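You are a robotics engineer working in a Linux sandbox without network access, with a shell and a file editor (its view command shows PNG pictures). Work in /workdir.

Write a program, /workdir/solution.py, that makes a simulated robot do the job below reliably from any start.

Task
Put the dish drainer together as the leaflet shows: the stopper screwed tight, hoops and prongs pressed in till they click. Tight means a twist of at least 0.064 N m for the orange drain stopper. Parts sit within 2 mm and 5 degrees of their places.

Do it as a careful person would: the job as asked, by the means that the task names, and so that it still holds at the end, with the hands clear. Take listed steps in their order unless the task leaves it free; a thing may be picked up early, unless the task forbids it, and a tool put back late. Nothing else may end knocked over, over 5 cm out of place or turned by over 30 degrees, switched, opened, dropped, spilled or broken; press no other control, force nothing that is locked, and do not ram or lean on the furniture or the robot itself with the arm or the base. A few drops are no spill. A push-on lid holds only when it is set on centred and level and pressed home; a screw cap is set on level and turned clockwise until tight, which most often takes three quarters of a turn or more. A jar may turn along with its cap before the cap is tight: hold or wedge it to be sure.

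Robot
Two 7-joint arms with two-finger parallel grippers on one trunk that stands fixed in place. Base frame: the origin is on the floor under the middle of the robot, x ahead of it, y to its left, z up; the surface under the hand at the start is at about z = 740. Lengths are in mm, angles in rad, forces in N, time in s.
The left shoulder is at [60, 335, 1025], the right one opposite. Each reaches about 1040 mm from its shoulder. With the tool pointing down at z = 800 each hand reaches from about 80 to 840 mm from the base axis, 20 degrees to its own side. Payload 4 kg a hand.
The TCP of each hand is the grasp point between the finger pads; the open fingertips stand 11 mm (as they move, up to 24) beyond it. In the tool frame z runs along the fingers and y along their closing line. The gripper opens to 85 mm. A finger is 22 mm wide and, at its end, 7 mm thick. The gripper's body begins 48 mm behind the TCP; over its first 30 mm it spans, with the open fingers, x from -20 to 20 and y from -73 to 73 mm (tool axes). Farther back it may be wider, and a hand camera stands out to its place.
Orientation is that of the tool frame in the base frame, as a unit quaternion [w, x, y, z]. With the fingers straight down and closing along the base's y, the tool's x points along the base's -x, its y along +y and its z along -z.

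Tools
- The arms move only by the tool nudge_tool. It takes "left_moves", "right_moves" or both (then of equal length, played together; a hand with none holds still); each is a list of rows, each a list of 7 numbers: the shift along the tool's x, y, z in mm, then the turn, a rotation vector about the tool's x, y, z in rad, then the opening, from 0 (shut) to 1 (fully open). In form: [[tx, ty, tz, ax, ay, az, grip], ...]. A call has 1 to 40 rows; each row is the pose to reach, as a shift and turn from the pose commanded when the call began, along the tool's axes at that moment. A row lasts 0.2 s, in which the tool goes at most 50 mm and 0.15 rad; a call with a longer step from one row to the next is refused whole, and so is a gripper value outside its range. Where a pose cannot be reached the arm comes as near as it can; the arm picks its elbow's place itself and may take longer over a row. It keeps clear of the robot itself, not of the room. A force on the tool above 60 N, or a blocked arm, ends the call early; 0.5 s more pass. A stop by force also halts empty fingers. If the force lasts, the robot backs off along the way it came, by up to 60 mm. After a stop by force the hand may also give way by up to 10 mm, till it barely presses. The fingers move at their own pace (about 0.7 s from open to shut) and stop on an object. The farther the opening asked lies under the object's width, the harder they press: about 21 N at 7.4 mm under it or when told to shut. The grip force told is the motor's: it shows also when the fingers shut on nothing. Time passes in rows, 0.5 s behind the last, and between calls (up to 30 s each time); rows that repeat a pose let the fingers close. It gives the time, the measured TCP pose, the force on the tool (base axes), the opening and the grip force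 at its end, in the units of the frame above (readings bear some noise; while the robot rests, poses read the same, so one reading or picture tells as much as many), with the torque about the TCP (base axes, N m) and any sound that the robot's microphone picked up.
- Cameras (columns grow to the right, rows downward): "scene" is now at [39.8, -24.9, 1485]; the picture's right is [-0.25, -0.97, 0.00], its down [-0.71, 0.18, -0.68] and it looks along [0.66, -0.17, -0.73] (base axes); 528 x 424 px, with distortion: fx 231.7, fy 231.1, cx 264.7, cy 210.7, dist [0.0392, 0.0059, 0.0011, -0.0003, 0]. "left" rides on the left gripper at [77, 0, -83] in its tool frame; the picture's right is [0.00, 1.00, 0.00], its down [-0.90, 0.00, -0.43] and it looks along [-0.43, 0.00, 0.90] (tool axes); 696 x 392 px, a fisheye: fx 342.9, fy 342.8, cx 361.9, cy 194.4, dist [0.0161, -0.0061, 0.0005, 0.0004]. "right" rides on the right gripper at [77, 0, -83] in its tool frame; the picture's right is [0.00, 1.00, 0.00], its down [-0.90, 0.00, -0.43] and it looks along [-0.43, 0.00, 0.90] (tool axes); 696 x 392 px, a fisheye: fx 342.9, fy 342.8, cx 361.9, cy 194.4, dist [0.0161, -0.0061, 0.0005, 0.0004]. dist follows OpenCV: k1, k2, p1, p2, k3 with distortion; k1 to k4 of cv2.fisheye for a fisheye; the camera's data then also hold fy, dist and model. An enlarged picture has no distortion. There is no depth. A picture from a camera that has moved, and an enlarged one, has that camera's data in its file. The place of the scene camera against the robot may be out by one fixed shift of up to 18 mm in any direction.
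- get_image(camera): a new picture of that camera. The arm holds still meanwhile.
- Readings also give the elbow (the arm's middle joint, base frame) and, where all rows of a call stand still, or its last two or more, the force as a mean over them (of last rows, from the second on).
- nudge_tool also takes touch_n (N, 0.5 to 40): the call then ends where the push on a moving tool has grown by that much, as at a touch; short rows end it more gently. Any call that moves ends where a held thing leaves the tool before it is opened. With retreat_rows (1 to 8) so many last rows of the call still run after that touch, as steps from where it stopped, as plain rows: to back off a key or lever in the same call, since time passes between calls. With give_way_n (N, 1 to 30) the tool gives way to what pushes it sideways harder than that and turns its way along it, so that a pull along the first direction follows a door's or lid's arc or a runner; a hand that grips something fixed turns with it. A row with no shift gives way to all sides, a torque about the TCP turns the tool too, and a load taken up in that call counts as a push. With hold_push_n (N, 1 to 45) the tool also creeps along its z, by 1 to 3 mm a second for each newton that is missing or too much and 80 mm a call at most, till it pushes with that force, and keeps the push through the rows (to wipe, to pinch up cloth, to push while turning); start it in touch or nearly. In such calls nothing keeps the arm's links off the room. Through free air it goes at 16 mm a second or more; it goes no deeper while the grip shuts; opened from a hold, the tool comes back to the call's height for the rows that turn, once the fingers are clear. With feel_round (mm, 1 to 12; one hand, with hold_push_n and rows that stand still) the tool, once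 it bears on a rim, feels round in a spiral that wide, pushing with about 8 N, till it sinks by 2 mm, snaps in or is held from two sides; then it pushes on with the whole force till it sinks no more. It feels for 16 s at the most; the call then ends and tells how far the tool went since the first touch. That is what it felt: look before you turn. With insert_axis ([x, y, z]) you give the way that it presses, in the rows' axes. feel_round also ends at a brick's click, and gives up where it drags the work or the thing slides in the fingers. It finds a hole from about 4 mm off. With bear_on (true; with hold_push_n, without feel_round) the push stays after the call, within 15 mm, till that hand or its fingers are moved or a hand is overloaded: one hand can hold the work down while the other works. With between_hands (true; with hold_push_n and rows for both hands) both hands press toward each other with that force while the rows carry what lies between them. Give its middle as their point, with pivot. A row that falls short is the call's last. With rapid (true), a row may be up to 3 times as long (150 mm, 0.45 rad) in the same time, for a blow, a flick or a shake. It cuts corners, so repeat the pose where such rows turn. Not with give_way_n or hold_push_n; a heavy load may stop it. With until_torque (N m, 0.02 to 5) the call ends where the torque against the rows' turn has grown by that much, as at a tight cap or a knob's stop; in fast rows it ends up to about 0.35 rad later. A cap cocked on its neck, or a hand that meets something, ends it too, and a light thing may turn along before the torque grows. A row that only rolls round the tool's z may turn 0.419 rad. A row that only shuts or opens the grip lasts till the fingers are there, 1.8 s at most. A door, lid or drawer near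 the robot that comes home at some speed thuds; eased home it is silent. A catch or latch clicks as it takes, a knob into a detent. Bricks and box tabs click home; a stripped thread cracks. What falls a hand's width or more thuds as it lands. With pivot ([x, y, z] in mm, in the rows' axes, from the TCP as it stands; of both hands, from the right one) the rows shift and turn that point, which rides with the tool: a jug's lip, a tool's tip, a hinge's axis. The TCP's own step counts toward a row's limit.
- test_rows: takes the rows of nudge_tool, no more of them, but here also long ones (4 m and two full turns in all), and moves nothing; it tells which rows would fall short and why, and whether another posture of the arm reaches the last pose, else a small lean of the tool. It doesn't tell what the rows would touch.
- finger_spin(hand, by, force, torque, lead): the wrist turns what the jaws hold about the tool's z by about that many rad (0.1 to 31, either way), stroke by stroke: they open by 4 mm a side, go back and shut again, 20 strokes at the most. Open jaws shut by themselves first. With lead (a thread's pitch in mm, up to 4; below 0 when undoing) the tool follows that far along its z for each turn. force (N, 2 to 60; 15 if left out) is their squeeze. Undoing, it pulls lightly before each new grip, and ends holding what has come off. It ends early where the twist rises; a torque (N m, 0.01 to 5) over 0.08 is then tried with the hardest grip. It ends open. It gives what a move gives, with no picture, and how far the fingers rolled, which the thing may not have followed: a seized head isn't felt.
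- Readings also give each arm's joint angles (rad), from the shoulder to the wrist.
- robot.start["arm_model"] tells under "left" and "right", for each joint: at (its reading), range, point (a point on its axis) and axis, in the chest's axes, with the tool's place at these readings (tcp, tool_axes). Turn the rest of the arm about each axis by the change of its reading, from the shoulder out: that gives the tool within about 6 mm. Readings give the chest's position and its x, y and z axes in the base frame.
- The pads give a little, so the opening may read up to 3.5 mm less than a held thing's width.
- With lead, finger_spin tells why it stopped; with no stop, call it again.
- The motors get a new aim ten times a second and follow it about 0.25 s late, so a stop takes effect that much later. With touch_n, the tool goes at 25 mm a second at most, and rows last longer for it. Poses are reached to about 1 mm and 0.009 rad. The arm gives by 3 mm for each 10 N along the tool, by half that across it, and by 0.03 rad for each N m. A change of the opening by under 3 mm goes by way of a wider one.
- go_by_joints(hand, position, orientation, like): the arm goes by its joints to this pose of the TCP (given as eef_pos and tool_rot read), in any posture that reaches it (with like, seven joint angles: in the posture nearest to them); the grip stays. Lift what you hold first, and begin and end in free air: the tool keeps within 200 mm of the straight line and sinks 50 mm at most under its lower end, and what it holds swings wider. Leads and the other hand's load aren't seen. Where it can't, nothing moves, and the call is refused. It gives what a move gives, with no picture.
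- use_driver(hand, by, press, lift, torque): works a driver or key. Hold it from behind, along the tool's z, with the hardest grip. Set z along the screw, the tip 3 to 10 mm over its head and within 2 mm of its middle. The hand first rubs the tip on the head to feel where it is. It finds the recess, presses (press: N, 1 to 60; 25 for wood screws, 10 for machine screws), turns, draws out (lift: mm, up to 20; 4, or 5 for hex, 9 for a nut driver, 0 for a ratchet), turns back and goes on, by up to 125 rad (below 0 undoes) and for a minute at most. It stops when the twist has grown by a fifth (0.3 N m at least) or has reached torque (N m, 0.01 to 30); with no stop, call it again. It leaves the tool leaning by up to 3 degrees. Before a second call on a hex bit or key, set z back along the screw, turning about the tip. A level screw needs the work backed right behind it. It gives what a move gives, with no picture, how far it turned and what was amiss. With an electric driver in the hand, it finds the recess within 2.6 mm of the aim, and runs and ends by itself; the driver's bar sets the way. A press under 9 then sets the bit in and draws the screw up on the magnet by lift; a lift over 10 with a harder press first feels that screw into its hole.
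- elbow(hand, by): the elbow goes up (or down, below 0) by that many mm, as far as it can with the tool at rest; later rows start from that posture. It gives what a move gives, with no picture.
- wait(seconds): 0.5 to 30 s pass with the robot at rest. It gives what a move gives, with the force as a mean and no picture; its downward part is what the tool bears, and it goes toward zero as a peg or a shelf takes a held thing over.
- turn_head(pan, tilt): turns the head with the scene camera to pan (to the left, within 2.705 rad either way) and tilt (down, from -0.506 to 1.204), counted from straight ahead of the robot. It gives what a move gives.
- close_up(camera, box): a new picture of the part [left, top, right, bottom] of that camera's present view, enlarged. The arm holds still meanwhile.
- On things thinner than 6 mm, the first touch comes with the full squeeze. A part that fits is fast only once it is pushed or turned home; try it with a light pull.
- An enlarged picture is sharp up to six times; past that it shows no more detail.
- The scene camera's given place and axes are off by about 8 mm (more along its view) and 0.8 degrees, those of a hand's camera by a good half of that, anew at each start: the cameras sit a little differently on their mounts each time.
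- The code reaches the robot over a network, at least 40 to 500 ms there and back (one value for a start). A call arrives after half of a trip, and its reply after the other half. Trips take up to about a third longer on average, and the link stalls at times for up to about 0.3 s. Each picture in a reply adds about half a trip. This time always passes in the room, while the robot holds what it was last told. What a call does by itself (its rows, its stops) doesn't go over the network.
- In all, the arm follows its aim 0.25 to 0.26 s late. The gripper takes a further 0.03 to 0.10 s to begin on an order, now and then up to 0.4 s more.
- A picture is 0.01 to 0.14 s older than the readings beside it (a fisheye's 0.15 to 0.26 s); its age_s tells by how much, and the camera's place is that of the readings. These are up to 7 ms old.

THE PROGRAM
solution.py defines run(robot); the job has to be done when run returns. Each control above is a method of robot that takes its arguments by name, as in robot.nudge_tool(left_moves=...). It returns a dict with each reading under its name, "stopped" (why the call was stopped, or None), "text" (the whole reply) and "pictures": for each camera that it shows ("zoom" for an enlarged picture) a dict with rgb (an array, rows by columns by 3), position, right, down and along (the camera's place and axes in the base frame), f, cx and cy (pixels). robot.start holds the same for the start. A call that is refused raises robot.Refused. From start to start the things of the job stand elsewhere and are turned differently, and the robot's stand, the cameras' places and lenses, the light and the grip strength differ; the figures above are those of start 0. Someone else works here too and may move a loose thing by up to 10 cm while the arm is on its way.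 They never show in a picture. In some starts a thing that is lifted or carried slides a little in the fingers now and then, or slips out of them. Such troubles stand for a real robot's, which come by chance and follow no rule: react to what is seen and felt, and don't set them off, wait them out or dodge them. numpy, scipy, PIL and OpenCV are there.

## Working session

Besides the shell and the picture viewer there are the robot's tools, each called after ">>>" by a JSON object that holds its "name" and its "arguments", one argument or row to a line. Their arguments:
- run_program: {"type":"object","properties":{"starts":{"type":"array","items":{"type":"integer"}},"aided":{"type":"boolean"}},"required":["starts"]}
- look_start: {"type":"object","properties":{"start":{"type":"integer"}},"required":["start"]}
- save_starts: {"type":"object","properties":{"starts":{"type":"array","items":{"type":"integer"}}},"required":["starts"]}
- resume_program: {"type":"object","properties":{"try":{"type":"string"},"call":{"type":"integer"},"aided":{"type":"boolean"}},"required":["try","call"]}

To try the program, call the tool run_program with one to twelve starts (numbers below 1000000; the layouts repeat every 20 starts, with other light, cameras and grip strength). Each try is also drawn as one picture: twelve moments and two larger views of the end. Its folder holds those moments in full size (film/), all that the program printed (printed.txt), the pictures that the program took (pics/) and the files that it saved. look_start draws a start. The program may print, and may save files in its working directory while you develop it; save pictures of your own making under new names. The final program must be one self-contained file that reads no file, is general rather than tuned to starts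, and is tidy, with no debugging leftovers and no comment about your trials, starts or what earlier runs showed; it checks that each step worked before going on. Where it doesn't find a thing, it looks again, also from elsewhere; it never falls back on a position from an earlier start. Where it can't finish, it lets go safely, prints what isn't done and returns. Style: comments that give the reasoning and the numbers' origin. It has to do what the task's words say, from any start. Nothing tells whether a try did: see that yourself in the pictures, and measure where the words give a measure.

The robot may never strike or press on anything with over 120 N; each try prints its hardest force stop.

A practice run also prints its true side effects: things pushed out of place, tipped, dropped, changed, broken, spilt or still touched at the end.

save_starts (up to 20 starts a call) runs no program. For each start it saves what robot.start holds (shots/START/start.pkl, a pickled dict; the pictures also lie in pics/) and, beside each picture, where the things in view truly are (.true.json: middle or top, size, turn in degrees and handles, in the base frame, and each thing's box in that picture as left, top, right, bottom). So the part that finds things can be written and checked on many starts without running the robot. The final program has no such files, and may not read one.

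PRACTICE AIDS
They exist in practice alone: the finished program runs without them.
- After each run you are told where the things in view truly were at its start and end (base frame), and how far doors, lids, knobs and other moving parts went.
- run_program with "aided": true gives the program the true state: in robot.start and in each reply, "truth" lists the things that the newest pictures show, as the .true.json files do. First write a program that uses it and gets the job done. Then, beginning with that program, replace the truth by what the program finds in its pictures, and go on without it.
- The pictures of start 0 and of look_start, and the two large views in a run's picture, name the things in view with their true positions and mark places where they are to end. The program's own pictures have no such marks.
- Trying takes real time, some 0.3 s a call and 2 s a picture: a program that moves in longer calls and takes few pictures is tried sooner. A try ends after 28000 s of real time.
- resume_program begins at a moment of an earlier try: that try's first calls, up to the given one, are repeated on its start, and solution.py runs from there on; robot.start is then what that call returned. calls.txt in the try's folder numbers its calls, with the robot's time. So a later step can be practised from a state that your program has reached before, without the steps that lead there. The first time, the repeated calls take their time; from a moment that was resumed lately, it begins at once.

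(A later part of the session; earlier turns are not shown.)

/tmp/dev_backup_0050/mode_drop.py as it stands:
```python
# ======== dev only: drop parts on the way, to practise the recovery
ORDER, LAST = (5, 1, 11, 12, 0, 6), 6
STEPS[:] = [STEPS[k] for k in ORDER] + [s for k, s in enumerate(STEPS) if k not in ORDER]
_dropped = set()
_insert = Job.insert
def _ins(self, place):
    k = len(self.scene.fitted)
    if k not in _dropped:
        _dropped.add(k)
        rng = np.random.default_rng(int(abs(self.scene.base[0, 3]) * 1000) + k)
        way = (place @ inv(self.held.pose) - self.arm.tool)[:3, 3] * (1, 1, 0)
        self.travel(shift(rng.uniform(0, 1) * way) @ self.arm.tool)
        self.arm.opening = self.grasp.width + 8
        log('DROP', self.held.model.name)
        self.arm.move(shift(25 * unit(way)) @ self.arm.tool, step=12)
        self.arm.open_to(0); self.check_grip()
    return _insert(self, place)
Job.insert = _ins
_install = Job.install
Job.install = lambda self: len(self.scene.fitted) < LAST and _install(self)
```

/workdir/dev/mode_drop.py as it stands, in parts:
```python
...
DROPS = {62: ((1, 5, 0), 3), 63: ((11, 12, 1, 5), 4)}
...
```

>>> {"name": "run_program", "arguments": {
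  "starts": [62,63,64,65,68,72,78,80],
  "aided": true
}}

```text
start 62: the program ran to its end; ended at 1064 s after 530 calls; force stops 0; side effects: none; picture: runs/017_start62/film.png
truly, at the start (base frame, mm): teal drainer base middle [514.0, -224.0, 751.0], turned 145.0 degrees; white cutlery holder middle [478.0, -560.0, 785.0], turned 80.0 degrees; orange cutlery divider middle [431.0, -472.0, 793.0], turned -96.0 degrees; white plate hoop middle [550.0, 214.0, 791.0], turned -86.0 degrees; white plate hoop middle [553.0, 172.0, 791.0], turned -86.0 degrees; white plate hoop middle [556.0, 131.0, 791.0], turned -86.0 degrees; white plate hoop middle [559.0, 89.0, 791.0], turned -86.0 degrees; white plate hoop middle [562.0, 47.0, 791.0], turned -86.0 degrees; white plate hoop middle [565.0, 5.0, 791.0], turned -86.0 degrees; orange glass prong middle [456.0, 193.0, 797.0], turned 94.0 degrees; orange glass prong middle [460.0, 133.0, 797.0], turned 94.0 degrees; orange glass prong middle [465.0, 73.0, 797.0], turned 94.0 degrees; orange glass prong middle [469.0, 13.0, 797.0], turned 94.0 degrees; orange drain stopper middle [635.0, -513.0, 754.0], turned 32.0 degrees; hoop board middle [522.0, 107.0, 750.0], turned -86.0 degrees; dish cloth middle [466.0, 444.0, 740.0], its own corners [[338.0, 574.0, 741.0], [334.0, 325.0, 741.0], [587.0, 318.0, 741.0], [591.0, 568.0, 741.0]], 100% lying open
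truly, at the end (base frame, mm): teal drainer base middle [524.0, -227.0, 751.0], turned 142.0 degrees; white cutlery holder middle [478.0, -560.0, 785.0], turned 80.0 degrees; orange cutlery divider middle [431.0, -472.0, 793.0], turned -96.0 degrees; white plate hoop middle [550.0, 214.0, 791.0], turned -86.0 degrees; white plate hoop middle [553.0, 172.0, 791.0], turned -86.0 degrees; white plate hoop middle [555.0, 130.0, 791.0], turned -86.0 degrees; white plate hoop middle [558.0, 88.0, 791.0], turned -86.0 degrees; white plate hoop middle [644.0, -276.0, 787.0], turned -38.0 degrees; white plate hoop middle [668.0, 48.0, 749.0], turned -37.0 degrees; orange glass prong middle [456.0, 193.0, 797.0], turned 94.0 degrees; orange glass prong middle [460.0, 133.0, 797.0], turned 94.0 degrees; orange glass prong middle [464.0, 73.0, 797.0], turned 94.0 degrees; orange glass prong middle [571.0, -346.0, 793.0], turned 114.0 degrees; orange drain stopper middle [517.0, -165.0, 760.0], turned 42.0 degrees; hoop board middle [522.0, 107.0, 750.0], turned -86.0 degrees; dish drainer leaflet middle [850.0, -224.0, 873.0], turned -100.0 degrees
[82 169s] Looking again: the prong has left the fingers.
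[183 356s] Looking again: the hoop has left the fingers.
[301 595s] Looking again: the stopper has left the fingers.
[367 689s] Looking again: no stopper is seen where it can be gripped.
[530 1063s] Not done: prong, prong, prong, hoop, hoop, hoop, hoop, hoop, holder, divider.

start 63: the program ran to its end; ended at 1778 s after 1181 calls; force stops 0; side effects: none; picture: runs/017_start63/film.png
truly, at the start (base frame, mm): teal drainer base middle [391.0, -167.0, 751.0], turned 86.0 degrees; white cutlery holder middle [516.0, -391.0, 785.0], turned 72.0 degrees; orange cutlery divider middle [379.0, -424.0, 793.0], turned -88.0 degrees; white plate hoop middle [447.0, 266.0, 791.0], turned -76.0 degrees; white plate hoop middle [457.0, 225.0, 791.0], turned -76.0 degrees; white plate hoop middle [466.0, 185.0, 791.0], turned -76.0 degrees; white plate hoop middle [476.0, 144.0, 791.0], turned -76.0 degrees; white plate hoop middle [486.0, 103.0, 791.0], turned -76.0 degrees; white plate hoop middle [496.0, 62.0, 791.0], turned -76.0 degrees; orange glass prong middle [358.0, 229.0, 797.0], turned 104.0 degrees; orange glass prong middle [372.0, 171.0, 797.0], turned 104.0 degrees; orange glass prong middle [386.0, 113.0, 797.0], turned 104.0 degrees; orange glass prong middle [400.0, 54.0, 797.0], turned 104.0 degrees; orange drain stopper middle [411.0, -423.0, 763.0], turned 82.0 degrees; hoop board middle [437.0, 156.0, 750.0], turned -76.0 degrees; dish drainer leaflet middle [810.0, -115.0, 873.0], turned -103.0 degrees
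truly, at the end (base frame, mm): teal drainer base middle [391.0, -167.0, 751.0], turned 86.0 degrees; white cutlery holder middle [433.0, -62.0, 781.0], turned 86.0 degrees; orange cutlery divider middle [422.0, 83.0, 760.0], turned 2.0 degrees; white plate hoop middle [447.0, 266.0, 791.0], turned -76.0 degrees; white plate hoop middle [457.0, 225.0, 791.0], turned -76.0 degrees; white plate hoop middle [466.0, 185.0, 791.0], turned -76.0 degrees; white plate hoop middle [476.0, 143.0, 791.0], turned -76.0 degrees; white plate hoop middle [487.0, 103.0, 791.0], turned -77.0 degrees; white plate hoop middle [496.0, 62.0, 791.0], turned -76.0 degrees; orange glass prong middle [358.0, 229.0, 797.0], turned 104.0 degrees; orange glass prong middle [372.0, 171.0, 797.0], turned 104.0 degrees; orange glass prong middle [386.0, 113.0, 797.0], turned 104.0 degrees; orange glass prong middle [399.0, 54.0, 797.0], turned 101.0 degrees; orange drain stopper middle [411.0, -423.0, 763.0], turned 82.0 degrees; hoop board middle [437.0, 156.0, 750.0], turned -76.0 degrees; dish cloth middle [416.0, 494.0, 740.0], its own corners [[289.0, 624.0, 741.0], [284.0, 375.0, 741.0], [537.0, 368.0, 741.0], [541.0, 617.0, 741.0]], 100% lying open
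[144 257s] Looking again: the divider has left the fingers.
[227 377s] Looking again: no divider is seen where it can be gripped.
[310 508s] Looking again: no divider is seen where it can be gripped.
[433 687s] Looking again: no divider is seen where it can be gripped.
[552 862s] Looking again: no divider is seen where it can be gripped.
[679 1052s] Looking again: no divider is seen where it can be gripped.
[800 1231s] Looking again: no divider is seen where it can be gripped.
[925 1410s] Looking again: no divider is seen where it can be gripped.
[1056 1598s] Looking again: no divider is seen where it can be gripped.
[1181 1777s] Looking again: no divider is seen where it can be gripped.
Traceback (most recent call last):
  File "solution.py", line 2064, in run
    try: _run(_Proxy(robot))
         ~~~~^^^^^^^^^^^^^^^
  File "solution.py", line 1962, in run
    stage()
    ~~~~~^^
  File "solution.py", line 1954, in work
    if not self.install():
           ~~~~~~~~~~~~^^
  File "solution.py", line 2092, in <lambda>
    Job.install = lambda self: len(self.scene.fitted) < LAST and _install(self)
                                                                 ~~~~~~~~^^^^^^
  File "solution.py", line 2042, in g
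    log('==', n, self.step.model.name if len(self.scene.fitted) < 13 else ''); return f(self, *a, **k)
                                                                                      ~^^^^^^^^^^^^^^^
  File "solution.py", line 1917, in install
    self.look_again(attempt)
    ~~~~~~~~~~~~~~~^^^^^^^^^
  File "solution.py", line 2095, in _la
    if _STATE['t'] > _TMAX: raise KeyError('time')
                            ^^^^^^^^^^^^^^^^^^^^^^
KeyError: 'time'

start 64: the program ran to its end; ended at 1106 s after 555 calls; force stops 0; side effects: none; picture: runs/017_start64/film.png
truly, at the start (base frame, mm): teal drainer base middle [672.0, -226.0, 751.0], turned 89.0 degrees; white cutlery holder middle [731.0, -507.0, 785.0], turned 15.0 degrees; orange cutlery divider middle [670.0, -484.0, 793.0], turned -85.0 degrees; white plate hoop middle [731.0, 214.0, 791.0], turned -81.0 degrees; white plate hoop middle [737.0, 172.0, 791.0], turned -81.0 degrees; white plate hoop middle [744.0, 131.0, 791.0], turned -81.0 degrees; white plate hoop middle [750.0, 89.0, 791.0], turned -81.0 degrees; white plate hoop middle [757.0, 48.0, 791.0], turned -81.0 degrees; white plate hoop middle [763.0, 6.0, 791.0], turned -81.0 degrees; orange glass prong middle [639.0, 184.0, 797.0], turned 99.0 degrees; orange glass prong middle [649.0, 125.0, 797.0], turned 99.0 degrees; orange glass prong middle [658.0, 66.0, 797.0], turned 99.0 degrees; orange glass prong middle [667.0, 6.0, 797.0], turned 99.0 degrees; orange drain stopper middle [596.0, -476.0, 754.0], turned -75.0 degrees; hoop board middle [712.0, 105.0, 750.0], turned -81.0 degrees; dish cloth middle [666.0, 444.0, 740.0], its own corners [[538.0, 574.0, 741.0], [534.0, 325.0, 741.0], [787.0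, 318.0, 741.0], [791.0, 568.0, 741.0]], 100% lying open
truly, at the end (base frame, mm): teal drainer base middle [677.0, -244.0, 751.0], turned 84.0 degrees; white cutlery holder middle [723.0, -139.0, 781.0], turned -96.0 degrees; orange cutlery divider middle [723.0, -139.0, 792.0], turned -95.0 degrees; white plate hoop middle [712.0, -242.0, 787.0], turned 84.0 degrees; white plate hoop middle [709.0, -268.0, 787.0], turned -96.0 degrees; white plate hoop middle [707.0, -294.0, 787.0], turned -96.0 degrees; white plate hoop middle [704.0, -320.0, 787.0], turned -96.0 degrees; white plate hoop middle [702.0, -346.0, 787.0], turned -96.0 degrees; white plate hoop middle [699.0, -371.0, 787.0], turned -96.0 degrees; orange glass prong middle [623.0, -127.0, 793.0], turned 100.0 degrees; orange glass prong middle [616.0, -200.0, 793.0], turned 99.0 degrees; orange glass prong middle [608.0, -274.0, 793.0], turned 96.0 degrees; orange glass prong middle [601.0, -347.0, 793.0], turned 97.0 degrees; orange drain stopper middle [726.0, -205.0, 760.0], turned -68.0 degrees; hoop board middle [712.0, 105.0, 750.0], turned -81.0 degrees; dish drainer leaflet middle [1062.0, -151.0, 873.0], turned -105.0 degrees
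[555 1106s] The dish drainer is put together.

start 65: the program ran to its end; ended at 880 s after 510 calls; force stops 0; side effects: none; picture: runs/017_start65/film.png
truly, at the start (base frame, mm): teal drainer base middle [409.0, -186.0, 751.0], turned 179.0 degrees; white cutlery holder middle [408.0, -478.0, 785.0], turned -128.0 degrees; orange cutlery divider middle [333.0, -387.0, 793.0], turned -98.0 degrees; white plate hoop middle [427.0, 263.0, 791.0], turned -83.0 degrees; white plate hoop middle [431.0, 221.0, 791.0], turned -83.0 degrees; white plate hoop middle [436.0, 180.0, 791.0], turned -83.0 degrees; white plate hoop middle [441.0, 138.0, 791.0], turned -83.0 degrees; white plate hoop middle [446.0, 96.0, 791.0], turned -83.0 degrees; white plate hoop middle [451.0, 54.0, 791.0], turned -83.0 degrees; orange glass prong middle [334.0, 237.0, 797.0], turned 97.0 degrees; orange glass prong middle [341.0, 178.0, 797.0], turned 97.0 degrees; orange glass prong middle [348.0, 118.0, 797.0], turned 97.0 degrees; orange glass prong middle [354.0, 59.0, 797.0], turned 97.0 degrees; orange drain stopper middle [386.0, -327.0, 753.0], turned -15.0 degrees; orange t-shirt middle [661.0, 479.0, 775.0], its own corners (two of the hem, then the upper outer ends) [[633.0, 445.0, 746.0], [644.0, 503.0, 745.0], [629.0, 565.0, 745.0], [698.0, 431.0, 745.0]], the middle of its top edge [677.0, 535.0, 766.0], 20% lying open; blue washing tub middle [650.0, 480.0, 775.0], turned -90.0 degrees
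truly, at the end (base frame, mm): teal drainer base middle [404.0, -184.0, 751.0], turned 179.0 degrees; white cutlery holder middle [297.0, -146.0, 781.0], turned 179.0 degrees; orange cutlery divider middle [296.0, -146.0, 792.0], turned -1.0 degrees; white plate hoop middle [400.0, -148.0, 787.0], turned 179.0 degrees; white plate hoop middle [426.0, -149.0, 787.0], turned -1.0 degrees; white plate hoop middle [452.0, -150.0, 787.0], turned -1.0 degrees; white plate hoop middle [478.0, -150.0, 787.0], turned -1.0 degrees; white plate hoop middle [504.0, -151.0, 787.0], turned -1.0 degrees; white plate hoop middle [530.0, -151.0, 787.0], turned -2.0 degrees; orange glass prong middle [292.0, -246.0, 793.0], turned -17.0 degrees; orange glass prong middle [366.0, -248.0, 793.0], turned 103.0 degrees; orange glass prong middle [440.0, -249.0, 793.0], turned 103.0 degrees; orange glass prong middle [514.0, -251.0, 793.0], turned 103.0 degrees; orange drain stopper middle [362.0, -138.0, 760.0], turned 5.0 degrees; dish cloth middle [366.0, 494.0, 740.0], its own corners [[239.0, 624.0, 741.0], [234.0, 375.0, 741.0], [487.0, 368.0, 741.0], [491.0, 617.0, 741.0]], 100% lying open; hoop board middle [403.0, 154.0, 750.0], turned -84.0 degrees
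[510 880s] The dish drainer is put together.

start 68: the program ran to its end; ended at 880 s after 523 calls; force stops 0; side effects: none; picture: runs/017_start68/film.png
truly, at the start (base frame, mm): teal drainer base middle [475.0, -277.0, 751.0], turned -19.0 degrees; white cutlery holder middle [519.0, -607.0, 782.0], turned 81.0 degrees; orange cutlery divider middle [330.0, -538.0, 793.0], turned -83.0 degrees; white plate hoop middle [441.0, 187.0, 791.0], turned -94.0 degrees; white plate hoop middle [438.0, 145.0, 791.0], turned -94.0 degrees; white plate hoop middle [436.0, 104.0, 791.0], turned -94.0 degrees; white plate hoop middle [433.0, 62.0, 791.0], turned -94.0 degrees; white plate hoop middle [430.0, 20.0, 791.0], turned -94.0 degrees; white plate hoop middle [428.0, -22.0, 791.0], turned -94.0 degrees; orange glass prong middle [345.0, 178.0, 797.0], turned 86.0 degrees; orange glass prong middle [341.0, 119.0, 797.0], turned 86.0 degrees; orange glass prong middle [338.0, 59.0, 797.0], turned 86.0 degrees; orange glass prong middle [334.0, -1.0, 797.0], turned 86.0 degrees; orange drain stopper middle [251.0, -444.0, 754.0], turned 14.0 degrees; hoop board middle [399.0, 85.0, 750.0], turned -94.0 degrees; orange t-shirt middle [661.0, 379.0, 775.0], its own corners (two of the hem, then the upper outer ends) [[633.0, 345.0, 746.0], [644.0, 403.0, 745.0], [629.0, 465.0, 745.0], [698.0, 331.0, 745.0]], the middle of its top edge [677.0, 436.0, 766.0], 20% lying open
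truly, at the end (base frame, mm): teal drainer base middle [471.0, -268.0, 751.0], turned -17.0 degrees; white cutlery holder middle [563.0, -333.0, 781.0], turned 163.0 degrees; orange cutlery divider middle [563.0, -333.0, 792.0], turned 163.0 degrees; white plate hoop middle [466.0, -303.0, 787.0], turned -17.0 degrees; white plate hoop middle [441.0, -295.0, 787.0], turned -17.0 degrees; white plate hoop middle [416.0, -287.0, 787.0], turned -18.0 degrees; white plate hoop middle [391.0, -280.0, 787.0], turned -18.0 degrees; white plate hoop middle [366.0, -272.0, 787.0], turned -18.0 degrees; white plate hoop middle [342.0, -264.0, 787.0], turned 163.0 degrees; orange glass prong middle [597.0, -239.0, 793.0], turned 86.0 degrees; orange glass prong middle [526.0, -217.0, 793.0], turned 86.0 degrees; orange glass prong middle [455.0, -195.0, 793.0], turned 88.0 degrees; orange glass prong middle [385.0, -173.0, 793.0], turned 87.0 degrees; orange drain stopper middle [499.0, -324.0, 760.0], turned 24.0 degrees; dish drainer leaflet middle [781.0, -279.0, 873.0], turned -88.0 degrees; fittings board middle [393.0, -566.0, 754.0], turned -83.0 degrees
[523 880s] The dish drainer is put together.

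start 72: the program ran to its end; ended at 1131 s after 527 calls; force stops 0; side effects: none; picture: runs/017_start72/film.png
truly, at the start (base frame, mm): teal drainer base middle [465.0, -210.0, 751.0], turned -81.0 degrees; white cutlery holder middle [382.0, -500.0, 785.0], turned 3.0 degrees; orange cutlery divider middle [327.0, -517.0, 793.0], turned -74.0 degrees; white plate hoop middle [444.0, 211.0, 791.0], turned -100.0 degrees; white plate hoop middle [437.0, 169.0, 791.0], turned -100.0 degrees; white plate hoop middle [429.0, 128.0, 791.0], turned -100.0 degrees; white plate hoop middle [422.0, 87.0, 791.0], turned -100.0 degrees; white plate hoop middle [414.0, 45.0, 791.0], turned -100.0 degrees; white plate hoop middle [407.0, 4.0, 791.0], turned -100.0 degrees; orange glass prong middle [348.0, 213.0, 797.0], turned 80.0 degrees; orange glass prong middle [337.0, 154.0, 797.0], turned 80.0 degrees; orange glass prong middle [327.0, 94.0, 797.0], turned 80.0 degrees; orange glass prong middle [316.0, 35.0, 797.0], turned 80.0 degrees; orange drain stopper middle [501.0, -508.0, 752.0], turned -107.0 degrees; hoop board middle [391.0, 113.0, 750.0], turned -100.0 degrees; orange t-shirt middle [661.0, 429.0, 775.0], its own corners (two of the hem, then the upper outer ends) [[633.0, 395.0, 746.0], [644.0, 453.0, 745.0], [629.0, 515.0, 745.0], [698.0, 381.0, 745.0]], the middle of its top edge [677.0, 485.0, 766.0], 20% lying open
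truly, at the end (base frame, mm): teal drainer base middle [468.0, -200.0, 751.0], turned -82.0 degrees; white cutlery holder middle [448.0, -312.0, 781.0], turned -82.0 degrees; orange cutlery divider middle [448.0, -312.0, 792.0], turned -82.0 degrees; white plate hoop middle [434.0, -210.0, 787.0], turned -82.0 degrees; white plate hoop middle [430.0, -184.0, 787.0], turned -82.0 degrees; white plate hoop middle [427.0, -159.0, 787.0], turned -82.0 degrees; white plate hoop middle [423.0, -133.0, 787.0], turned -82.0 degrees; white plate hoop middle [419.0, -107.0, 787.0], turned -82.0 degrees; white plate hoop middle [415.0, -81.0, 787.0], turned 98.0 degrees; orange glass prong middle [548.0, -301.0, 793.0], turned 82.0 degrees; orange glass prong middle [538.0, -227.0, 793.0], turned 82.0 degrees; orange glass prong middle [527.0, -154.0, 793.0], turned 82.0 degrees; orange glass prong middle [516.0, -81.0, 793.0], turned 82.0 degrees; orange drain stopper middle [430.0, -249.0, 760.0], turned -46.0 degrees; fittings board middle [394.0, -534.0, 754.0], turned -74.0 degrees; dish cloth middle [366.0, 444.0, 740.0], its own corners [[239.0, 574.0, 741.0], [234.0, 325.0, 741.0], [487.0, 318.0, 741.0], [491.0, 567.0, 741.0]], 100% lying open
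[527 1131s] The dish drainer is put together.

start 78: the program ran to its end; ended at 1242 s after 656 calls; force stops 0; side effects: none; picture: runs/017_start78/film.png
truly, at the start (base frame, mm): teal drainer base middle [517.0, -219.0, 751.0], turned 2.0 degrees; white cutlery holder middle [458.0, -667.0, 776.0], turned -76.0 degrees; orange cutlery divider middle [381.0, -498.0, 793.0], turned -80.0 degrees; white plate hoop middle [496.0, 179.0, 791.0], turned -87.0 degrees; white plate hoop middle [498.0, 137.0, 791.0], turned -87.0 degrees; white plate hoop middle [501.0, 95.0, 791.0], turned -87.0 degrees; white plate hoop middle [503.0, 53.0, 791.0], turned -87.0 degrees; white plate hoop middle [505.0, 11.0, 791.0], turned -87.0 degrees; white plate hoop middle [507.0, -31.0, 791.0], turned -87.0 degrees; orange glass prong middle [402.0, 158.0, 797.0], turned 93.0 degrees; orange glass prong middle [405.0, 99.0, 797.0], turned 93.0 degrees; orange glass prong middle [408.0, 39.0, 797.0], turned 93.0 degrees; orange glass prong middle [412.0, -21.0, 797.0], turned 93.0 degrees; orange drain stopper middle [287.0, -495.0, 754.0], turned -170.0 degrees; hoop board middle [467.0, 72.0, 750.0], turned -87.0 degrees; dish drainer leaflet middle [808.0, -339.0, 873.0], turned -93.0 degrees
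truly, at the end (base frame, mm): teal drainer base middle [511.0, -206.0, 751.0], turned 2.0 degrees; white cutlery holder middle [620.0, -237.0, 781.0], turned 2.0 degrees; orange cutlery divider middle [620.0, -237.0, 792.0], turned -178.0 degrees; white plate hoop middle [518.0, -241.0, 787.0], turned 2.0 degrees; white plate hoop middle [492.0, -242.0, 787.0], turned -178.0 degrees; white plate hoop middle [466.0, -243.0, 787.0], turned 2.0 degrees; white plate hoop middle [440.0, -244.0, 787.0], turned 2.0 degrees; white plate hoop middle [414.0, -245.0, 787.0], turned 2.0 degrees; white plate hoop middle [388.0, -246.0, 787.0], turned -179.0 degrees; orange glass prong middle [620.0, -138.0, 793.0], turned 92.0 degrees; orange glass prong middle [546.0, -140.0, 793.0], turned 92.0 degrees; orange glass prong middle [472.0, -143.0, 793.0], turned 92.0 degrees; orange glass prong middle [398.0, -145.0, 793.0], turned 90.0 degrees; orange drain stopper middle [556.0, -250.0, 760.0], turned -18.0 degrees; dish drainer leaflet middle [808.0, -339.0, 873.0], turned -93.0 degrees; hoop board middle [466.0, 72.0, 750.0], turned -87.0 degrees
[449 868s] Looking again: the hoop has left the fingers.
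[656 1242s] The dish drainer is put together.

start 80: the program ran to its end; ended at 879 s after 511 calls; force stops 0; side effects: none; picture: runs/017_start80/film.png
truly, at the start (base frame, mm): teal drainer base middle [699.0, -230.0, 751.0], turned 67.0 degrees; white cutlery holder middle [752.0, -513.0, 781.0], turned 131.0 degrees; orange cutlery divider middle [562.0, -495.0, 793.0], turned -88.0 degrees; white plate hoop middle [612.0, 214.0, 791.0], turned -85.0 degrees; white plate hoop middle [615.0, 172.0, 791.0], turned -85.0 degrees; white plate hoop middle [619.0, 130.0, 791.0], turned -85.0 degrees; white plate hoop middle [622.0, 88.0, 791.0], turned -85.0 degrees; white plate hoop middle [625.0, 46.0, 791.0], turned -85.0 degrees; white plate hoop middle [629.0, 4.0, 791.0], turned -85.0 degrees; orange glass prong middle [518.0, 191.0, 797.0], turned 95.0 degrees; orange glass prong middle [523.0, 131.0, 797.0], turned 95.0 degrees; orange glass prong middle [528.0, 72.0, 797.0], turned 95.0 degrees; orange glass prong middle [533.0, 12.0, 797.0], turned 95.0 degrees; orange drain stopper middle [489.0, -401.0, 754.0], turned 13.0 degrees; dish cloth middle [566.0, 444.0, 740.0], its own corners [[438.0, 574.0, 741.0], [434.0, 325.0, 741.0], [687.0, 318.0, 741.0], [691.0, 568.0, 741.0]], 100% lying open; hoop board middle [585.0, 106.0, 750.0], turned -85.0 degrees
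truly, at the end (base frame, mm): teal drainer base middle [706.0, -226.0, 751.0], turned 66.0 degrees; white cutlery holder middle [782.0, -142.0, 781.0], turned 65.0 degrees; orange cutlery divider middle [783.0, -142.0, 792.0], turned 65.0 degrees; white plate hoop middle [740.0, -236.0, 787.0], turned -114.0 degrees; white plate hoop middle [730.0, -260.0, 787.0], turned -114.0 degrees; white plate hoop middle [719.0, -284.0, 787.0], turned -114.0 degrees; white plate hoop middle [708.0, -307.0, 787.0], turned -114.0 degrees; white plate hoop middle [698.0, -331.0, 787.0], turned -114.0 degrees; white plate hoop middle [687.0, -355.0, 787.0], turned -114.0 degrees; orange glass prong middle [692.0, -99.0, 793.0], turned 82.0 degrees; orange glass prong middle [662.0, -166.0, 793.0], turned 96.0 degrees; orange glass prong middle [632.0, -234.0, 793.0], turned 96.0 degrees; orange glass prong middle [602.0, -301.0, 793.0], turned 96.0 degrees; orange drain stopper middle [765.0, -206.0, 760.0], turned 79.0 degrees; dish drainer leaflet middle [983.0, -205.0, 873.0], turned -90.0 degrees
[511 879s] The dish drainer is put together.
```

```bash
cd /workdir
cut -c1-250 runs/017_start64/log.txt | awk '/== screw/{f=1} /== in_place/{if(f)exit} f' | grep -v "get_i\|close" | sed 's/the commanded pose.*//' | head -70
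```

```text
[  98  212.9] == screw stopper
[  99  214.1]      nudge 2  R [717.7, -185.9, 779.8] tilt 0.2 yaw -136.3 F [1.6, -0.1, 3.0] gap 26.3 q [0.2, 1.1, -0.2, 0.8, 0.2, 1.2, 0.5]  
[ 100  215.3]      nudge 2  R [717.1, -186.0, 779.7] tilt 0.2 yaw -136.3 F [2.0, -0.6, 1.1] gap 26.3 q [0.2, 1.1, -0.2, 0.8, 0.2, 1.2, 0.5]  
[ 101  216.7]      nudge 2  R [717.0, -185.9, 780.0] tilt 0.2 yaw -136.0 F [-0.3, -0.1, -0.9] gap 36.8 q [0.2, 1.1, -0.2, 0.8, 0.2, 1.2, 0.5]  
[ 102  218.1]      nudge 2  R [717.0, -185.9, 780.0] tilt 0.2 yaw -136.0 F [0.0, 0.8, -0.2] gap 42.2 q [0.2, 1.1, -0.2, 0.8, 0.2, 1.2, 0.5]  
[ 102  218.1] == regrip stopper
[ 105  219.4]   fit base pics [104, 105] q 0.96 moved 7.0 [669.7, -227.7, 750.7] tilt 0.1 yaw 87.6  | err [0.7, -0.7, -0.3] true tilt 0 yaw 87.0
[ 106  224.7]      nudge 18  R [716.6, -185.2, 787.2] tilt 0.2 yaw -17.2 F [-0.4, 0.6, -0.2] gap 42.2 q [0.0, 1.2, -0.5, 0.8, 0.5, 1.3, 2.4]  
[ 107  225.8]      nudge 2 {'touch_n': 8} R [715.3, -187.0, 787.4] tilt 0.2 yaw -17.4 F [-0.1, 0.0, -0.3] gap 42.2 q [0.0, 1.2, -0.5, 0.8, 0.5, 1.3, 2.4]  
[ 108  227.2]      nudge 2  R [715.2, -186.9, 787.5] tilt 0.2 yaw -17.4 F [0.9, 0.7, 0.5] gap 26.7 q [0.0, 1.2, -0.5, 0.8, 0.5, 1.3, 2.4]  
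[ 109  232.2]      nudge 21 {'hold_push_n': 6, 'until_torque': 0.0704} R [717.6, -187.1, 786.5] tilt 0.3 yaw 179.8 F [-0.1, 0.0, 4.9] gap 26.7 q [0.2, 1.1, 0.0, 0.8, -0.0, 1.2, -0.2]  
[ 110  236.0]      nudge 15 {'hold_push_n': 6, 'until_torque': 0.0704} R [716.6, -187.5, 785.5] tilt 0.4 yaw 64.0 F [0.0, -1.2, 5.8] gap 26.7 q [0.4, 1.1, 0.4, 0.8, -0.4, 1.2, -2.1]  
[ 111  237.2]      nudge 2  R [716.6, -187.4, 785.6] tilt 0.4 yaw 63.9 F [0.2, -0.4, 3.9] gap 26.7 q [0.4, 1.1, 0.4, 0.8, -0.4, 1.2, -2.1]  
[ 112  238.4]      nudge 2  R [716.2, -187.1, 785.6] tilt 0.3 yaw 63.9 F [1.2, -1.8, 2.9] gap 26.7 q [0.4, 1.1, 0.4, 0.8, -0.4, 1.2, -2.1]  
[ 113  239.6]      nudge 2  R [715.7, -187.1, 785.9] tilt 0.3 yaw 64.0 F [1.2, 0.2, 2.6] gap 26.7 q [0.4, 1.1, 0.4, 0.8, -0.4, 1.2, -2.1]  
[ 114  241.0]      nudge 2  R [715.1, -186.7, 784.0] tilt 0.3 yaw 64.0 F [0.7, -0.2, 0.7] gap 41.4 q [0.4, 1.1, 0.4, 0.8, -0.4, 1.2, -2.1]  
[ 114  241.0] == regrip stopper
[ 117  242.3]   fit base pics [116, 117] q 0.93 moved 1.9 [668.9, -229.0, 750.9] tilt 0.2 yaw 87.7  | err [0.9, -2.0, -0.1] true tilt 0 yaw 87.0
[ 118  248.9]      nudge 24  R [715.4, -187.1, 785.8] tilt 0.3 yaw -131.9 F [0.7, -0.2, 0.3] gap 41.4 q [0.2, 1.1, -0.2, 0.8, 0.2, 1.2, 0.6]  
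[ 119  253.1]      nudge 17  R [715.0, -189.1, 785.7] tilt 0.3 yaw -17.0 F [-1.0, 0.3, 0.2] gap 41.4 q [0.0, 1.2, -0.5, 0.8, 0.5, 1.2, 2.4]  
[ 120  254.3]      nudge 2 {'touch_n': 8} R [716.3, -186.8, 786.0] tilt 0.0 yaw -17.4 F [-0.2, 0.1, -0.9] gap 41.4 q [0.0, 1.2, -0.5, 0.8, 0.5, 1.3, 2.4]  
[ 121  255.8]      nudge 2  R [716.3, -186.9, 786.4] tilt 0.0 yaw -17.4 F [-0.5, -0.9, 0.6] gap 26.7 q [0.0, 1.2, -0.5, 0.8, 0.5, 1.3, 2.4]  
[ 122  260.9]      nudge 21 {'hold_push_n': 6, 'until_torque': 0.0704} R [717.1, -186.0, 785.5] tilt 0.0 yaw -179.9 F [-2.8, 0.6, 5.4] gap 26.7 q [0.2, 1.1, 0.0, 0.8, -0.0, 1.2, -0.2]  
[ 123  264.6]      nudge 15 {'hold_push_n': 6, 'until_torque': 0.0704} R [717.7, -191.9, 785.0] tilt 0.5 yaw 64.1 F [1.4, 0.7, 4.3] gap 26.7 q [0.3, 1.1, 0.4, 0.8, -0.4, 1.2, -2.0]  
[ 124  265.9]      nudge 2  R [717.5, -192.0, 785.0] tilt 0.5 yaw 64.1 F [0.2, 0.9, 4.2] gap 26.7 q [0.3, 1.1, 0.4, 0.8, -0.4, 1.2, -2.0]  
[ 125  267.0]      nudge 2  R [717.4, -192.1, 785.0] tilt 0.5 yaw 64.1 F [0.4, 1.0, 3.1] gap 26.7 q [0.3, 1.1, 0.4, 0.8, -0.4, 1.2, -2.0]  
[ 126  268.2]      nudge 2  R [717.0, -192.7, 784.7] tilt 0.3 yaw 64.2 F [0.9, 0.8, 2.9] gap 26.7 q [0.3, 1.1, 0.4, 0.9, -0.4, 1.2, -2.0]  
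[ 127  269.6]      nudge 2  R [716.4, -192.6, 783.8] tilt 0.3 yaw 64.1 F [-0.3, -0.1, -0.7] gap 42.0 q [0.3, 1.1, 0.4, 0.9, -0.4, 1.2, -2.0]  
[ 127  269.6] == regrip stopper
[ 130  270.8]   fit base pics [129, 130] q 0.15 moved 3.2 [670.2, -231.2, 750.9] tilt 0.0 yaw 87.9  | err [2.2, 2.8, -0.1] true tilt 0 yaw 86.0
[ 130  270.8]   fit base pics [129, 130] q 0.84 moved 13.6 [668.3, -237.8, 750.9] tilt 0.0 yaw 85.6  | err [0.3, -3.8, -0.1] true tilt 0 yaw 86.0
[ 130  270.8]   fit base pics [129, 130] q 0.93 moved 4.6 [668.5, -235.0, 750.8] tilt 0.0 yaw 86.4  | err [0.5, -1.0, -0.2] true tilt 0 yaw 86.0
[ 130  270.8]   fit base pics [129, 130] q 0.09 moved 1.8 [668.4, -237.6, 749.7] tilt 0.0 yaw -94.0  | err [0.4, -3.6, -1.3] true tilt 0 yaw 86.0
[ 131  277.5]      nudge 24  R [716.2, -193.3, 784.2] tilt 0.1 yaw -132.2 F [-0.1, 0.1, 0.7] gap 42.0 q [0.2, 1.1, -0.2, 0.8, 0.2, 1.2, 0.6]  
[ 132  281.7]      nudge 17  R [715.5, -195.9, 785.7] tilt 0.3 yaw -19.0 F [0.5, -0.3, 0.1] gap 42.0 q [0.0, 1.2, -0.5, 0.8, 0.5, 1.2, 2.4]  
[ 133  282.9]      nudge 2 {'touch_n': 8} R [717.4, -194.9, 784.8] tilt 0.3 yaw -18.5 F [0.0, 0.2, 0.4] gap 42.0 q [0.0, 1.2, -0.5, 0.8, 0.5, 1.3, 2.4]  
[ 134  284.5]      nudge 2  R [717.3, -194.9, 784.6] tilt 0.3 yaw -18.5 F [1.0, 0.2, 0.0] gap 26.1 q [0.0, 1.2, -0.5, 0.8, 0.5, 1.3, 2.4]  
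[ 135  289.5]      nudge 21 {'hold_push_n': 6, 'until_torque': 0.0704} R [717.2, -194.8, 783.7] tilt 0.4 yaw 179.0 F [-2.1, 1.9, 5.5] gap 26.1 q [0.2, 1.1, 0.0, 0.8, -0.0, 1.2, -0.2]  
[ 136  293.3]      nudge 15 {'hold_push_n': 6, 'until_torque': 0.0704} R [715.9, -198.0, 783.0] tilt 0.5 yaw 62.9 F [0.6, -0.1, 5.4] gap 26.1 q [0.4, 1.1, 0.4, 0.9, -0.4, 1.2, -2.1]  
[ 137  294.5]      nudge 2  R [715.7, -198.0, 783.0] tilt 0.5 yaw 62.9 F [1.5, 0.8, 3.9] gap 26.1 q [0.4, 1.1, 0.4, 0.9, -0.4, 1.2, -2.1]  
[ 138  295.7]      nudge 2  R [715.1, -198.2, 782.8] tilt 0.5 yaw 62.9 F [1.6, -0.7, 3.4] gap 26.1 q [0.4, 1.1, 0.4, 0.9, -0.4, 1.2, -2.1]  
[ 139  296.8]      nudge 2  R [714.8, -198.2, 782.8] tilt 0.5 yaw 63.0 F [-0.1, -0.8, 2.7] gap 26.1 q [0.4, 1.1, 0.4, 0.9, -0.4, 1.2, -2.1]  
[ 140  298.2]      nudge 2  R [714.8, -198.3, 781.8] tilt 0.5 yaw 63.0 F [0.3, -0.6, 0.1] gap 41.3 q [0.4, 1.1, 0.4, 0.9, -0.4, 1.2, -2.1]  
[ 140  298.2] == regrip stopper
[ 143  299.5]   fit base pics [142, 143] q 0.26 moved 4.6 [668.6, -238.0, 750.9] tilt 0.1 yaw 87.1  | err [2.6, 1.0, -0.1] true tilt 0 yaw 85.0
[ 143  299.5]   fit base pics [142, 143] q 0.83 moved 11.2 [665.7, -242.5, 750.8] tilt 0.0 yaw 85.1  | err [-0.3, -3.5, -0.2] true tilt 0 yaw 85.0
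[ 143  299.5]   fit base pics [142, 143] q 0.93 moved 3.4 [665.8, -240.4, 751.1] tilt 0.0 yaw 85.6  | err [-0.2, -1.4, 0.1] true tilt 0 yaw 85.0
[ 143  299.5]   fit base pics [142, 143] q 0.08 moved 3.5 [666.4, -242.0, 750.0] tilt 0.0 yaw -94.1  | err [0.4, -3.0, -1.0] true tilt 0 yaw 85.0
[ 144  306.2]      nudge 24  R [713.9, -199.0, 782.9] tilt 0.5 yaw -133.1 F [-0.3, -0.4, -0.2] gap 41.3 q [0.2, 1.1, -0.1, 0.8, 0.1, 1.2, 0.6]  
[ 145  310.4]      nudge 17  R [713.8, -201.2, 782.5] tilt 0.5 yaw -19.8 F [0.2, 0.2, -0.4] gap 41.3 q [0.0, 1.2, -0.5, 0.8, 0.5, 1.2, 2.4]  
[ 146  311.5]      nudge 2 {'touch_n': 8} R [714.7, -201.1, 782.4] tilt 0.1 yaw -19.3 F [-0.3, -0.1, -0.6] gap 41.3 q [0.0, 1.2, -0.5, 0.8, 0.5, 1.2, 2.4]  
[ 147  313.1]      nudge 2  R [714.6, -201.0, 782.5] tilt 0.0 yaw -19.3 F [-0.6, -0.2, 0.7] gap 25.3 q [0.0, 1.2, -0.5, 0.8, 0.5, 1.2, 2.4]  
[ 148  318.1]      nudge 21 {'hold_push_n': 6, 'until_torque': 0.0704} R [716.3, -202.0, 781.7] tilt 0.0 yaw 178.4 F [-0.8, -0.9, 5.2] gap 25.3 q [0.2, 1.1, 0.0, 0.8, -0.0, 1.2, -0.2]  
[ 149  320.8]      nudge 15 {'hold_push_n': 6, 'until_torque': 0.0704} R [714.6, -204.2, 781.3] tilt 0.0 yaw 111.1 F [-1.2, -0.3, 1.0] gap 25.3 q [0.3, 1.1, 0.3, 0.9, -0.3, 1.2, -1.3] stopped in row 10: the torque grew by the amount asked 
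[ 150  322.9]      nudge 33 {'hold_push_n': 8, 'until_torque': 0.08} R [715.9, -203.6, 781.2] tilt 0.0 yaw 110.2 F [0.1, -0.2, 0.1] gap 25.3 q [0.3, 1.1, 0.3, 0.9, -0.3, 1.2, -1.3] stopped in row 7: the torque grew by the amount asked 
[ 151  324.3]      nudge 2  R [715.9, -203.6, 781.2] tilt 0.0 yaw 110.2 F [-0.3, 0.3, -0.1] gap 41.8 q [0.3, 1.1, 0.3, 0.9, -0.3, 1.2, -1.3]  
[ 152  327.1]      nudge 10  R [716.7, -204.1, 892.2] tilt 0.0 yaw 110.2 F [0.2, -0.8, -0.6] gap 41.8 q [0.3, 1.0, 0.3, 0.7, -0.2, 1.4, -1.3]  
```

```bash
cd /workdir; for s in 62 63 78; do echo "--- $s"; cut -c1-210 runs/017_start$s/log.txt | grep "PRINT\|plan \|hand_over\|put_down\|DROP\|  L " | awk '!/plan (prong|hoop).*tilt 0.0 .*to_place .*grasp/' | head -34; done
```

```text
--- 62
[   1    7.3]      nudge 33  L [387.2, 555.3, 1109.3] tilt 0.2 yaw 160.0 F [0.6, -0.5, -0.1] gap 85.4 q [-1.1, 0.3, -0.7, 1.4, 0.2, 1.5, 0.8]  
[   2    9.1]      nudge 5  L [365.0, 589.8, 1120.1] tilt 0.2 yaw -179.9 F [0.2, 0.2, 0.5] gap 85.4 q [-1.1, 0.3, -0.6, 1.4, 0.1, 1.6, 0.6]  
[  80  166.1] DROP prong
[  82  169.1] PRINT Looking again: the prong has left the fingers.
[ 181  353.4] DROP hoop
[ 183  356.4] PRINT Looking again: the hoop has left the fingers.
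[ 288  567.7] plan stopper [635.4, -513.6, 754.8] tilt 0.0 yaw -36.8 to_place 0.1s grasp [0.0, 0.0, 29.9] tilt 0 cost 0.00 pick 0.00 gap 41.5
[ 299  592.1] DROP stopper
[ 301  595.3] PRINT Looking again: the stopper has left the fingers.
[ 367  688.7] PRINT Looking again: no stopper is seen where it can be gripped.
[ 446  871.8] plan stopper [510.1, -182.7, 760.4] tilt 0.0 yaw 160.8 to_place 0.1s grasp [0.0, 0.0, 29.9] tilt 0 cost 0.00 pick 0.00 gap 41.5
[ 530 1063.4] PRINT Not done: prong, prong, prong, hoop, hoop, hoop, hoop, hoop, holder, divider.
--- 63
[   1    7.2]      nudge 33  L [386.0, 556.2, 1109.3] tilt 0.2 yaw 159.9 F [0.2, -0.2, 0.2] gap 85.0 q [-0.5, 0.2, 0.1, 1.4, -0.0, 1.5, 1.0]  
[   2    8.8]      nudge 5  L [364.5, 591.1, 1120.0] tilt 0.4 yaw -179.5 F [-0.4, -0.5, 0.7] gap 85.0 q [-0.6, 0.2, 0.2, 1.4, -0.0, 1.5, 0.7]  
[  88  151.8] plan holder [516.1, -391.6, 785.4] tilt 0.0 yaw 71.7 to_place 0.1s grasp [0.0, 0.0, 65.9] tilt 0 cost 0.00 pick 0.03 gap 64
[ 132  236.2] plan divider [378.9, -424.3, 793.5] tilt 0.0 yaw 91.6 to_place 0.4s grasp [0.0, 0.0, 104.0] tilt 0 cost 0.20 pick 0.07 gap 18.4
[ 142  254.7] DROP divider
[ 144  257.2] PRINT Looking again: the divider has left the fingers.
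[ 227  377.2] plan divider [421.2, 82.5, 760.5] tilt 89.8 yaw 1.8 to_place 0.2s None
[ 227  377.2] plan divider [421.2, 82.5, 760.5] tilt 89.8 yaw 1.8 vice_stop 0.2s None
[ 227  377.2] PRINT Looking again: no divider is seen where it can be gripped.
[ 310  507.6] plan divider [420.6, 82.1, 758.1] tilt 90.5 yaw -177.7 to_place 0.2s None
[ 310  507.6] plan divider [420.6, 82.1, 758.1] tilt 90.5 yaw -177.7 vice_stop 0.2s None
[ 310  507.6] PRINT Looking again: no divider is seen where it can be gripped.
[ 433  686.9] plan divider [421.2, 82.5, 760.1] tilt 89.8 yaw 1.6 to_place 0.5s None
[ 433  686.9] plan divider [421.2, 82.5, 760.1] tilt 89.8 yaw 1.6 vice_stop 0.4s None
[ 433  686.9] PRINT Looking again: no divider is seen where it can be gripped.
[ 552  862.0] plan divider [419.2, 82.2, 755.3] tilt 91.0 yaw 2.7 to_place 0.5s None
[ 552  862.0] plan divider [419.2, 82.2, 755.3] tilt 91.0 yaw 2.7 vice_stop 0.5s None
[ 552  862.0] PRINT Looking again: no divider is seen where it can be gripped.
[ 679 1052.4] plan divider [419.9, 83.0, 757.5] tilt 89.1 yaw 2.2 to_place 0.5s None
[ 679 1052.4] plan divider [419.9, 83.0, 757.5] tilt 89.1 yaw 2.2 vice_stop 0.5s None
[ 679 1052.4] PRINT Looking again: no divider is seen where it can be gripped.
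[ 800 1231.3] plan divider [421.3, 82.4, 762.0] tilt 95.0 yaw 0.9 to_place 0.6s None
[ 800 1231.3] plan divider [421.3, 82.4, 762.0] tilt 95.0 yaw 0.9 vice_stop 0.6s None
[ 800 1231.3] PRINT Looking again: no divider is seen where it can be gripped.
[ 925 1410.4] plan divider [418.6, 82.4, 754.5] tilt 88.6 yaw 3.3 to_place 0.5s None
[ 925 1410.4] plan divider [418.6, 82.4, 754.5] tilt 88.6 yaw 3.3 vice_stop 0.5s None
[ 925 1410.4] PRINT Looking again: no divider is seen where it can be gripped.
[1056 1597.8] plan divider [421.2, 82.5, 760.6] tilt 90.0 yaw 1.9 to_place 0.4s None
[1056 1597.8] plan divider [421.2, 82.5, 760.6] tilt 90.0 yaw 1.9 vice_stop 0.4s None
[1056 1597.8] PRINT Looking again: no divider is seen where it can be gripped.
[1181 1777.4] plan divider [421.0, 82.5, 761.2] tilt 90.3 yaw 2.0 to_place 0.4s None
[1181 1777.4] plan divider [421.0, 82.5, 761.2] tilt 90.3 yaw 2.0 vice_stop 0.4s None
[1181 1777.4] PRINT Looking again: no divider is seen where it can be gripped.
--- 78
[   1    6.8]      nudge 31  L [391.3, 548.3, 1111.2] tilt 0.3 yaw 158.8 F [0.5, 0.1, -0.8] gap 85.2 q [-0.6, 0.2, -0.1, 1.4, 0.0, 1.5, 0.9]  
[   2    8.5]      nudge 5  L [366.4, 590.3, 1119.2] tilt 0.5 yaw 179.5 F [-0.2, 1.4, 0.4] gap 85.2 q [-0.7, 0.2, 0.0, 1.4, -0.0, 1.6, 0.7]  
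[  84  161.4] plan stopper [286.5, -494.4, 754.7] tilt 179.7 yaw -120.6 to_place 5.1s None
[  84  161.4] plan stopper [286.5, -494.4, 754.7] tilt 179.7 yaw -120.6 best_stop 5.1s None
[  84  161.4] plan stopper [286.5, -494.4, 754.7] tilt 179.7 yaw -120.6 best_stop 6.2s grasp [17.6, 0.0, -12.6] tilt 135 cost 2.70 pick 0.88 gap 27.6
[  94  197.1] == put_down stopper
[ 113  238.8] plan stopper [577.4, -395.9, 753.1] tilt 90.0 yaw 3.6 to_place 11.8s grasp [17.5, 0.0, 26.0] tilt 60 cost 0.90 pick 0.55 gap 41.5
[ 449  868.0] PRINT Looking again: the hoop has left the fingers.
[ 577 1098.6] plan holder [457.8, -665.5, 776.6] tilt 0.0 yaw -75.7 to_place 0.1s grasp [0.0, 0.0, 65.9] tilt 0 cost 0.00 pick 0.01 gap 64
[ 620 1178.1] plan divider [380.7, -497.2, 793.5] tilt 0.0 yaw -79.5 to_place 0.2s grasp [0.0, 0.0, 104.0] tilt 0 cost 0.20 pick 0.00 gap 18.4
[ 656 1241.5] PRINT The dish drainer is put together.
```

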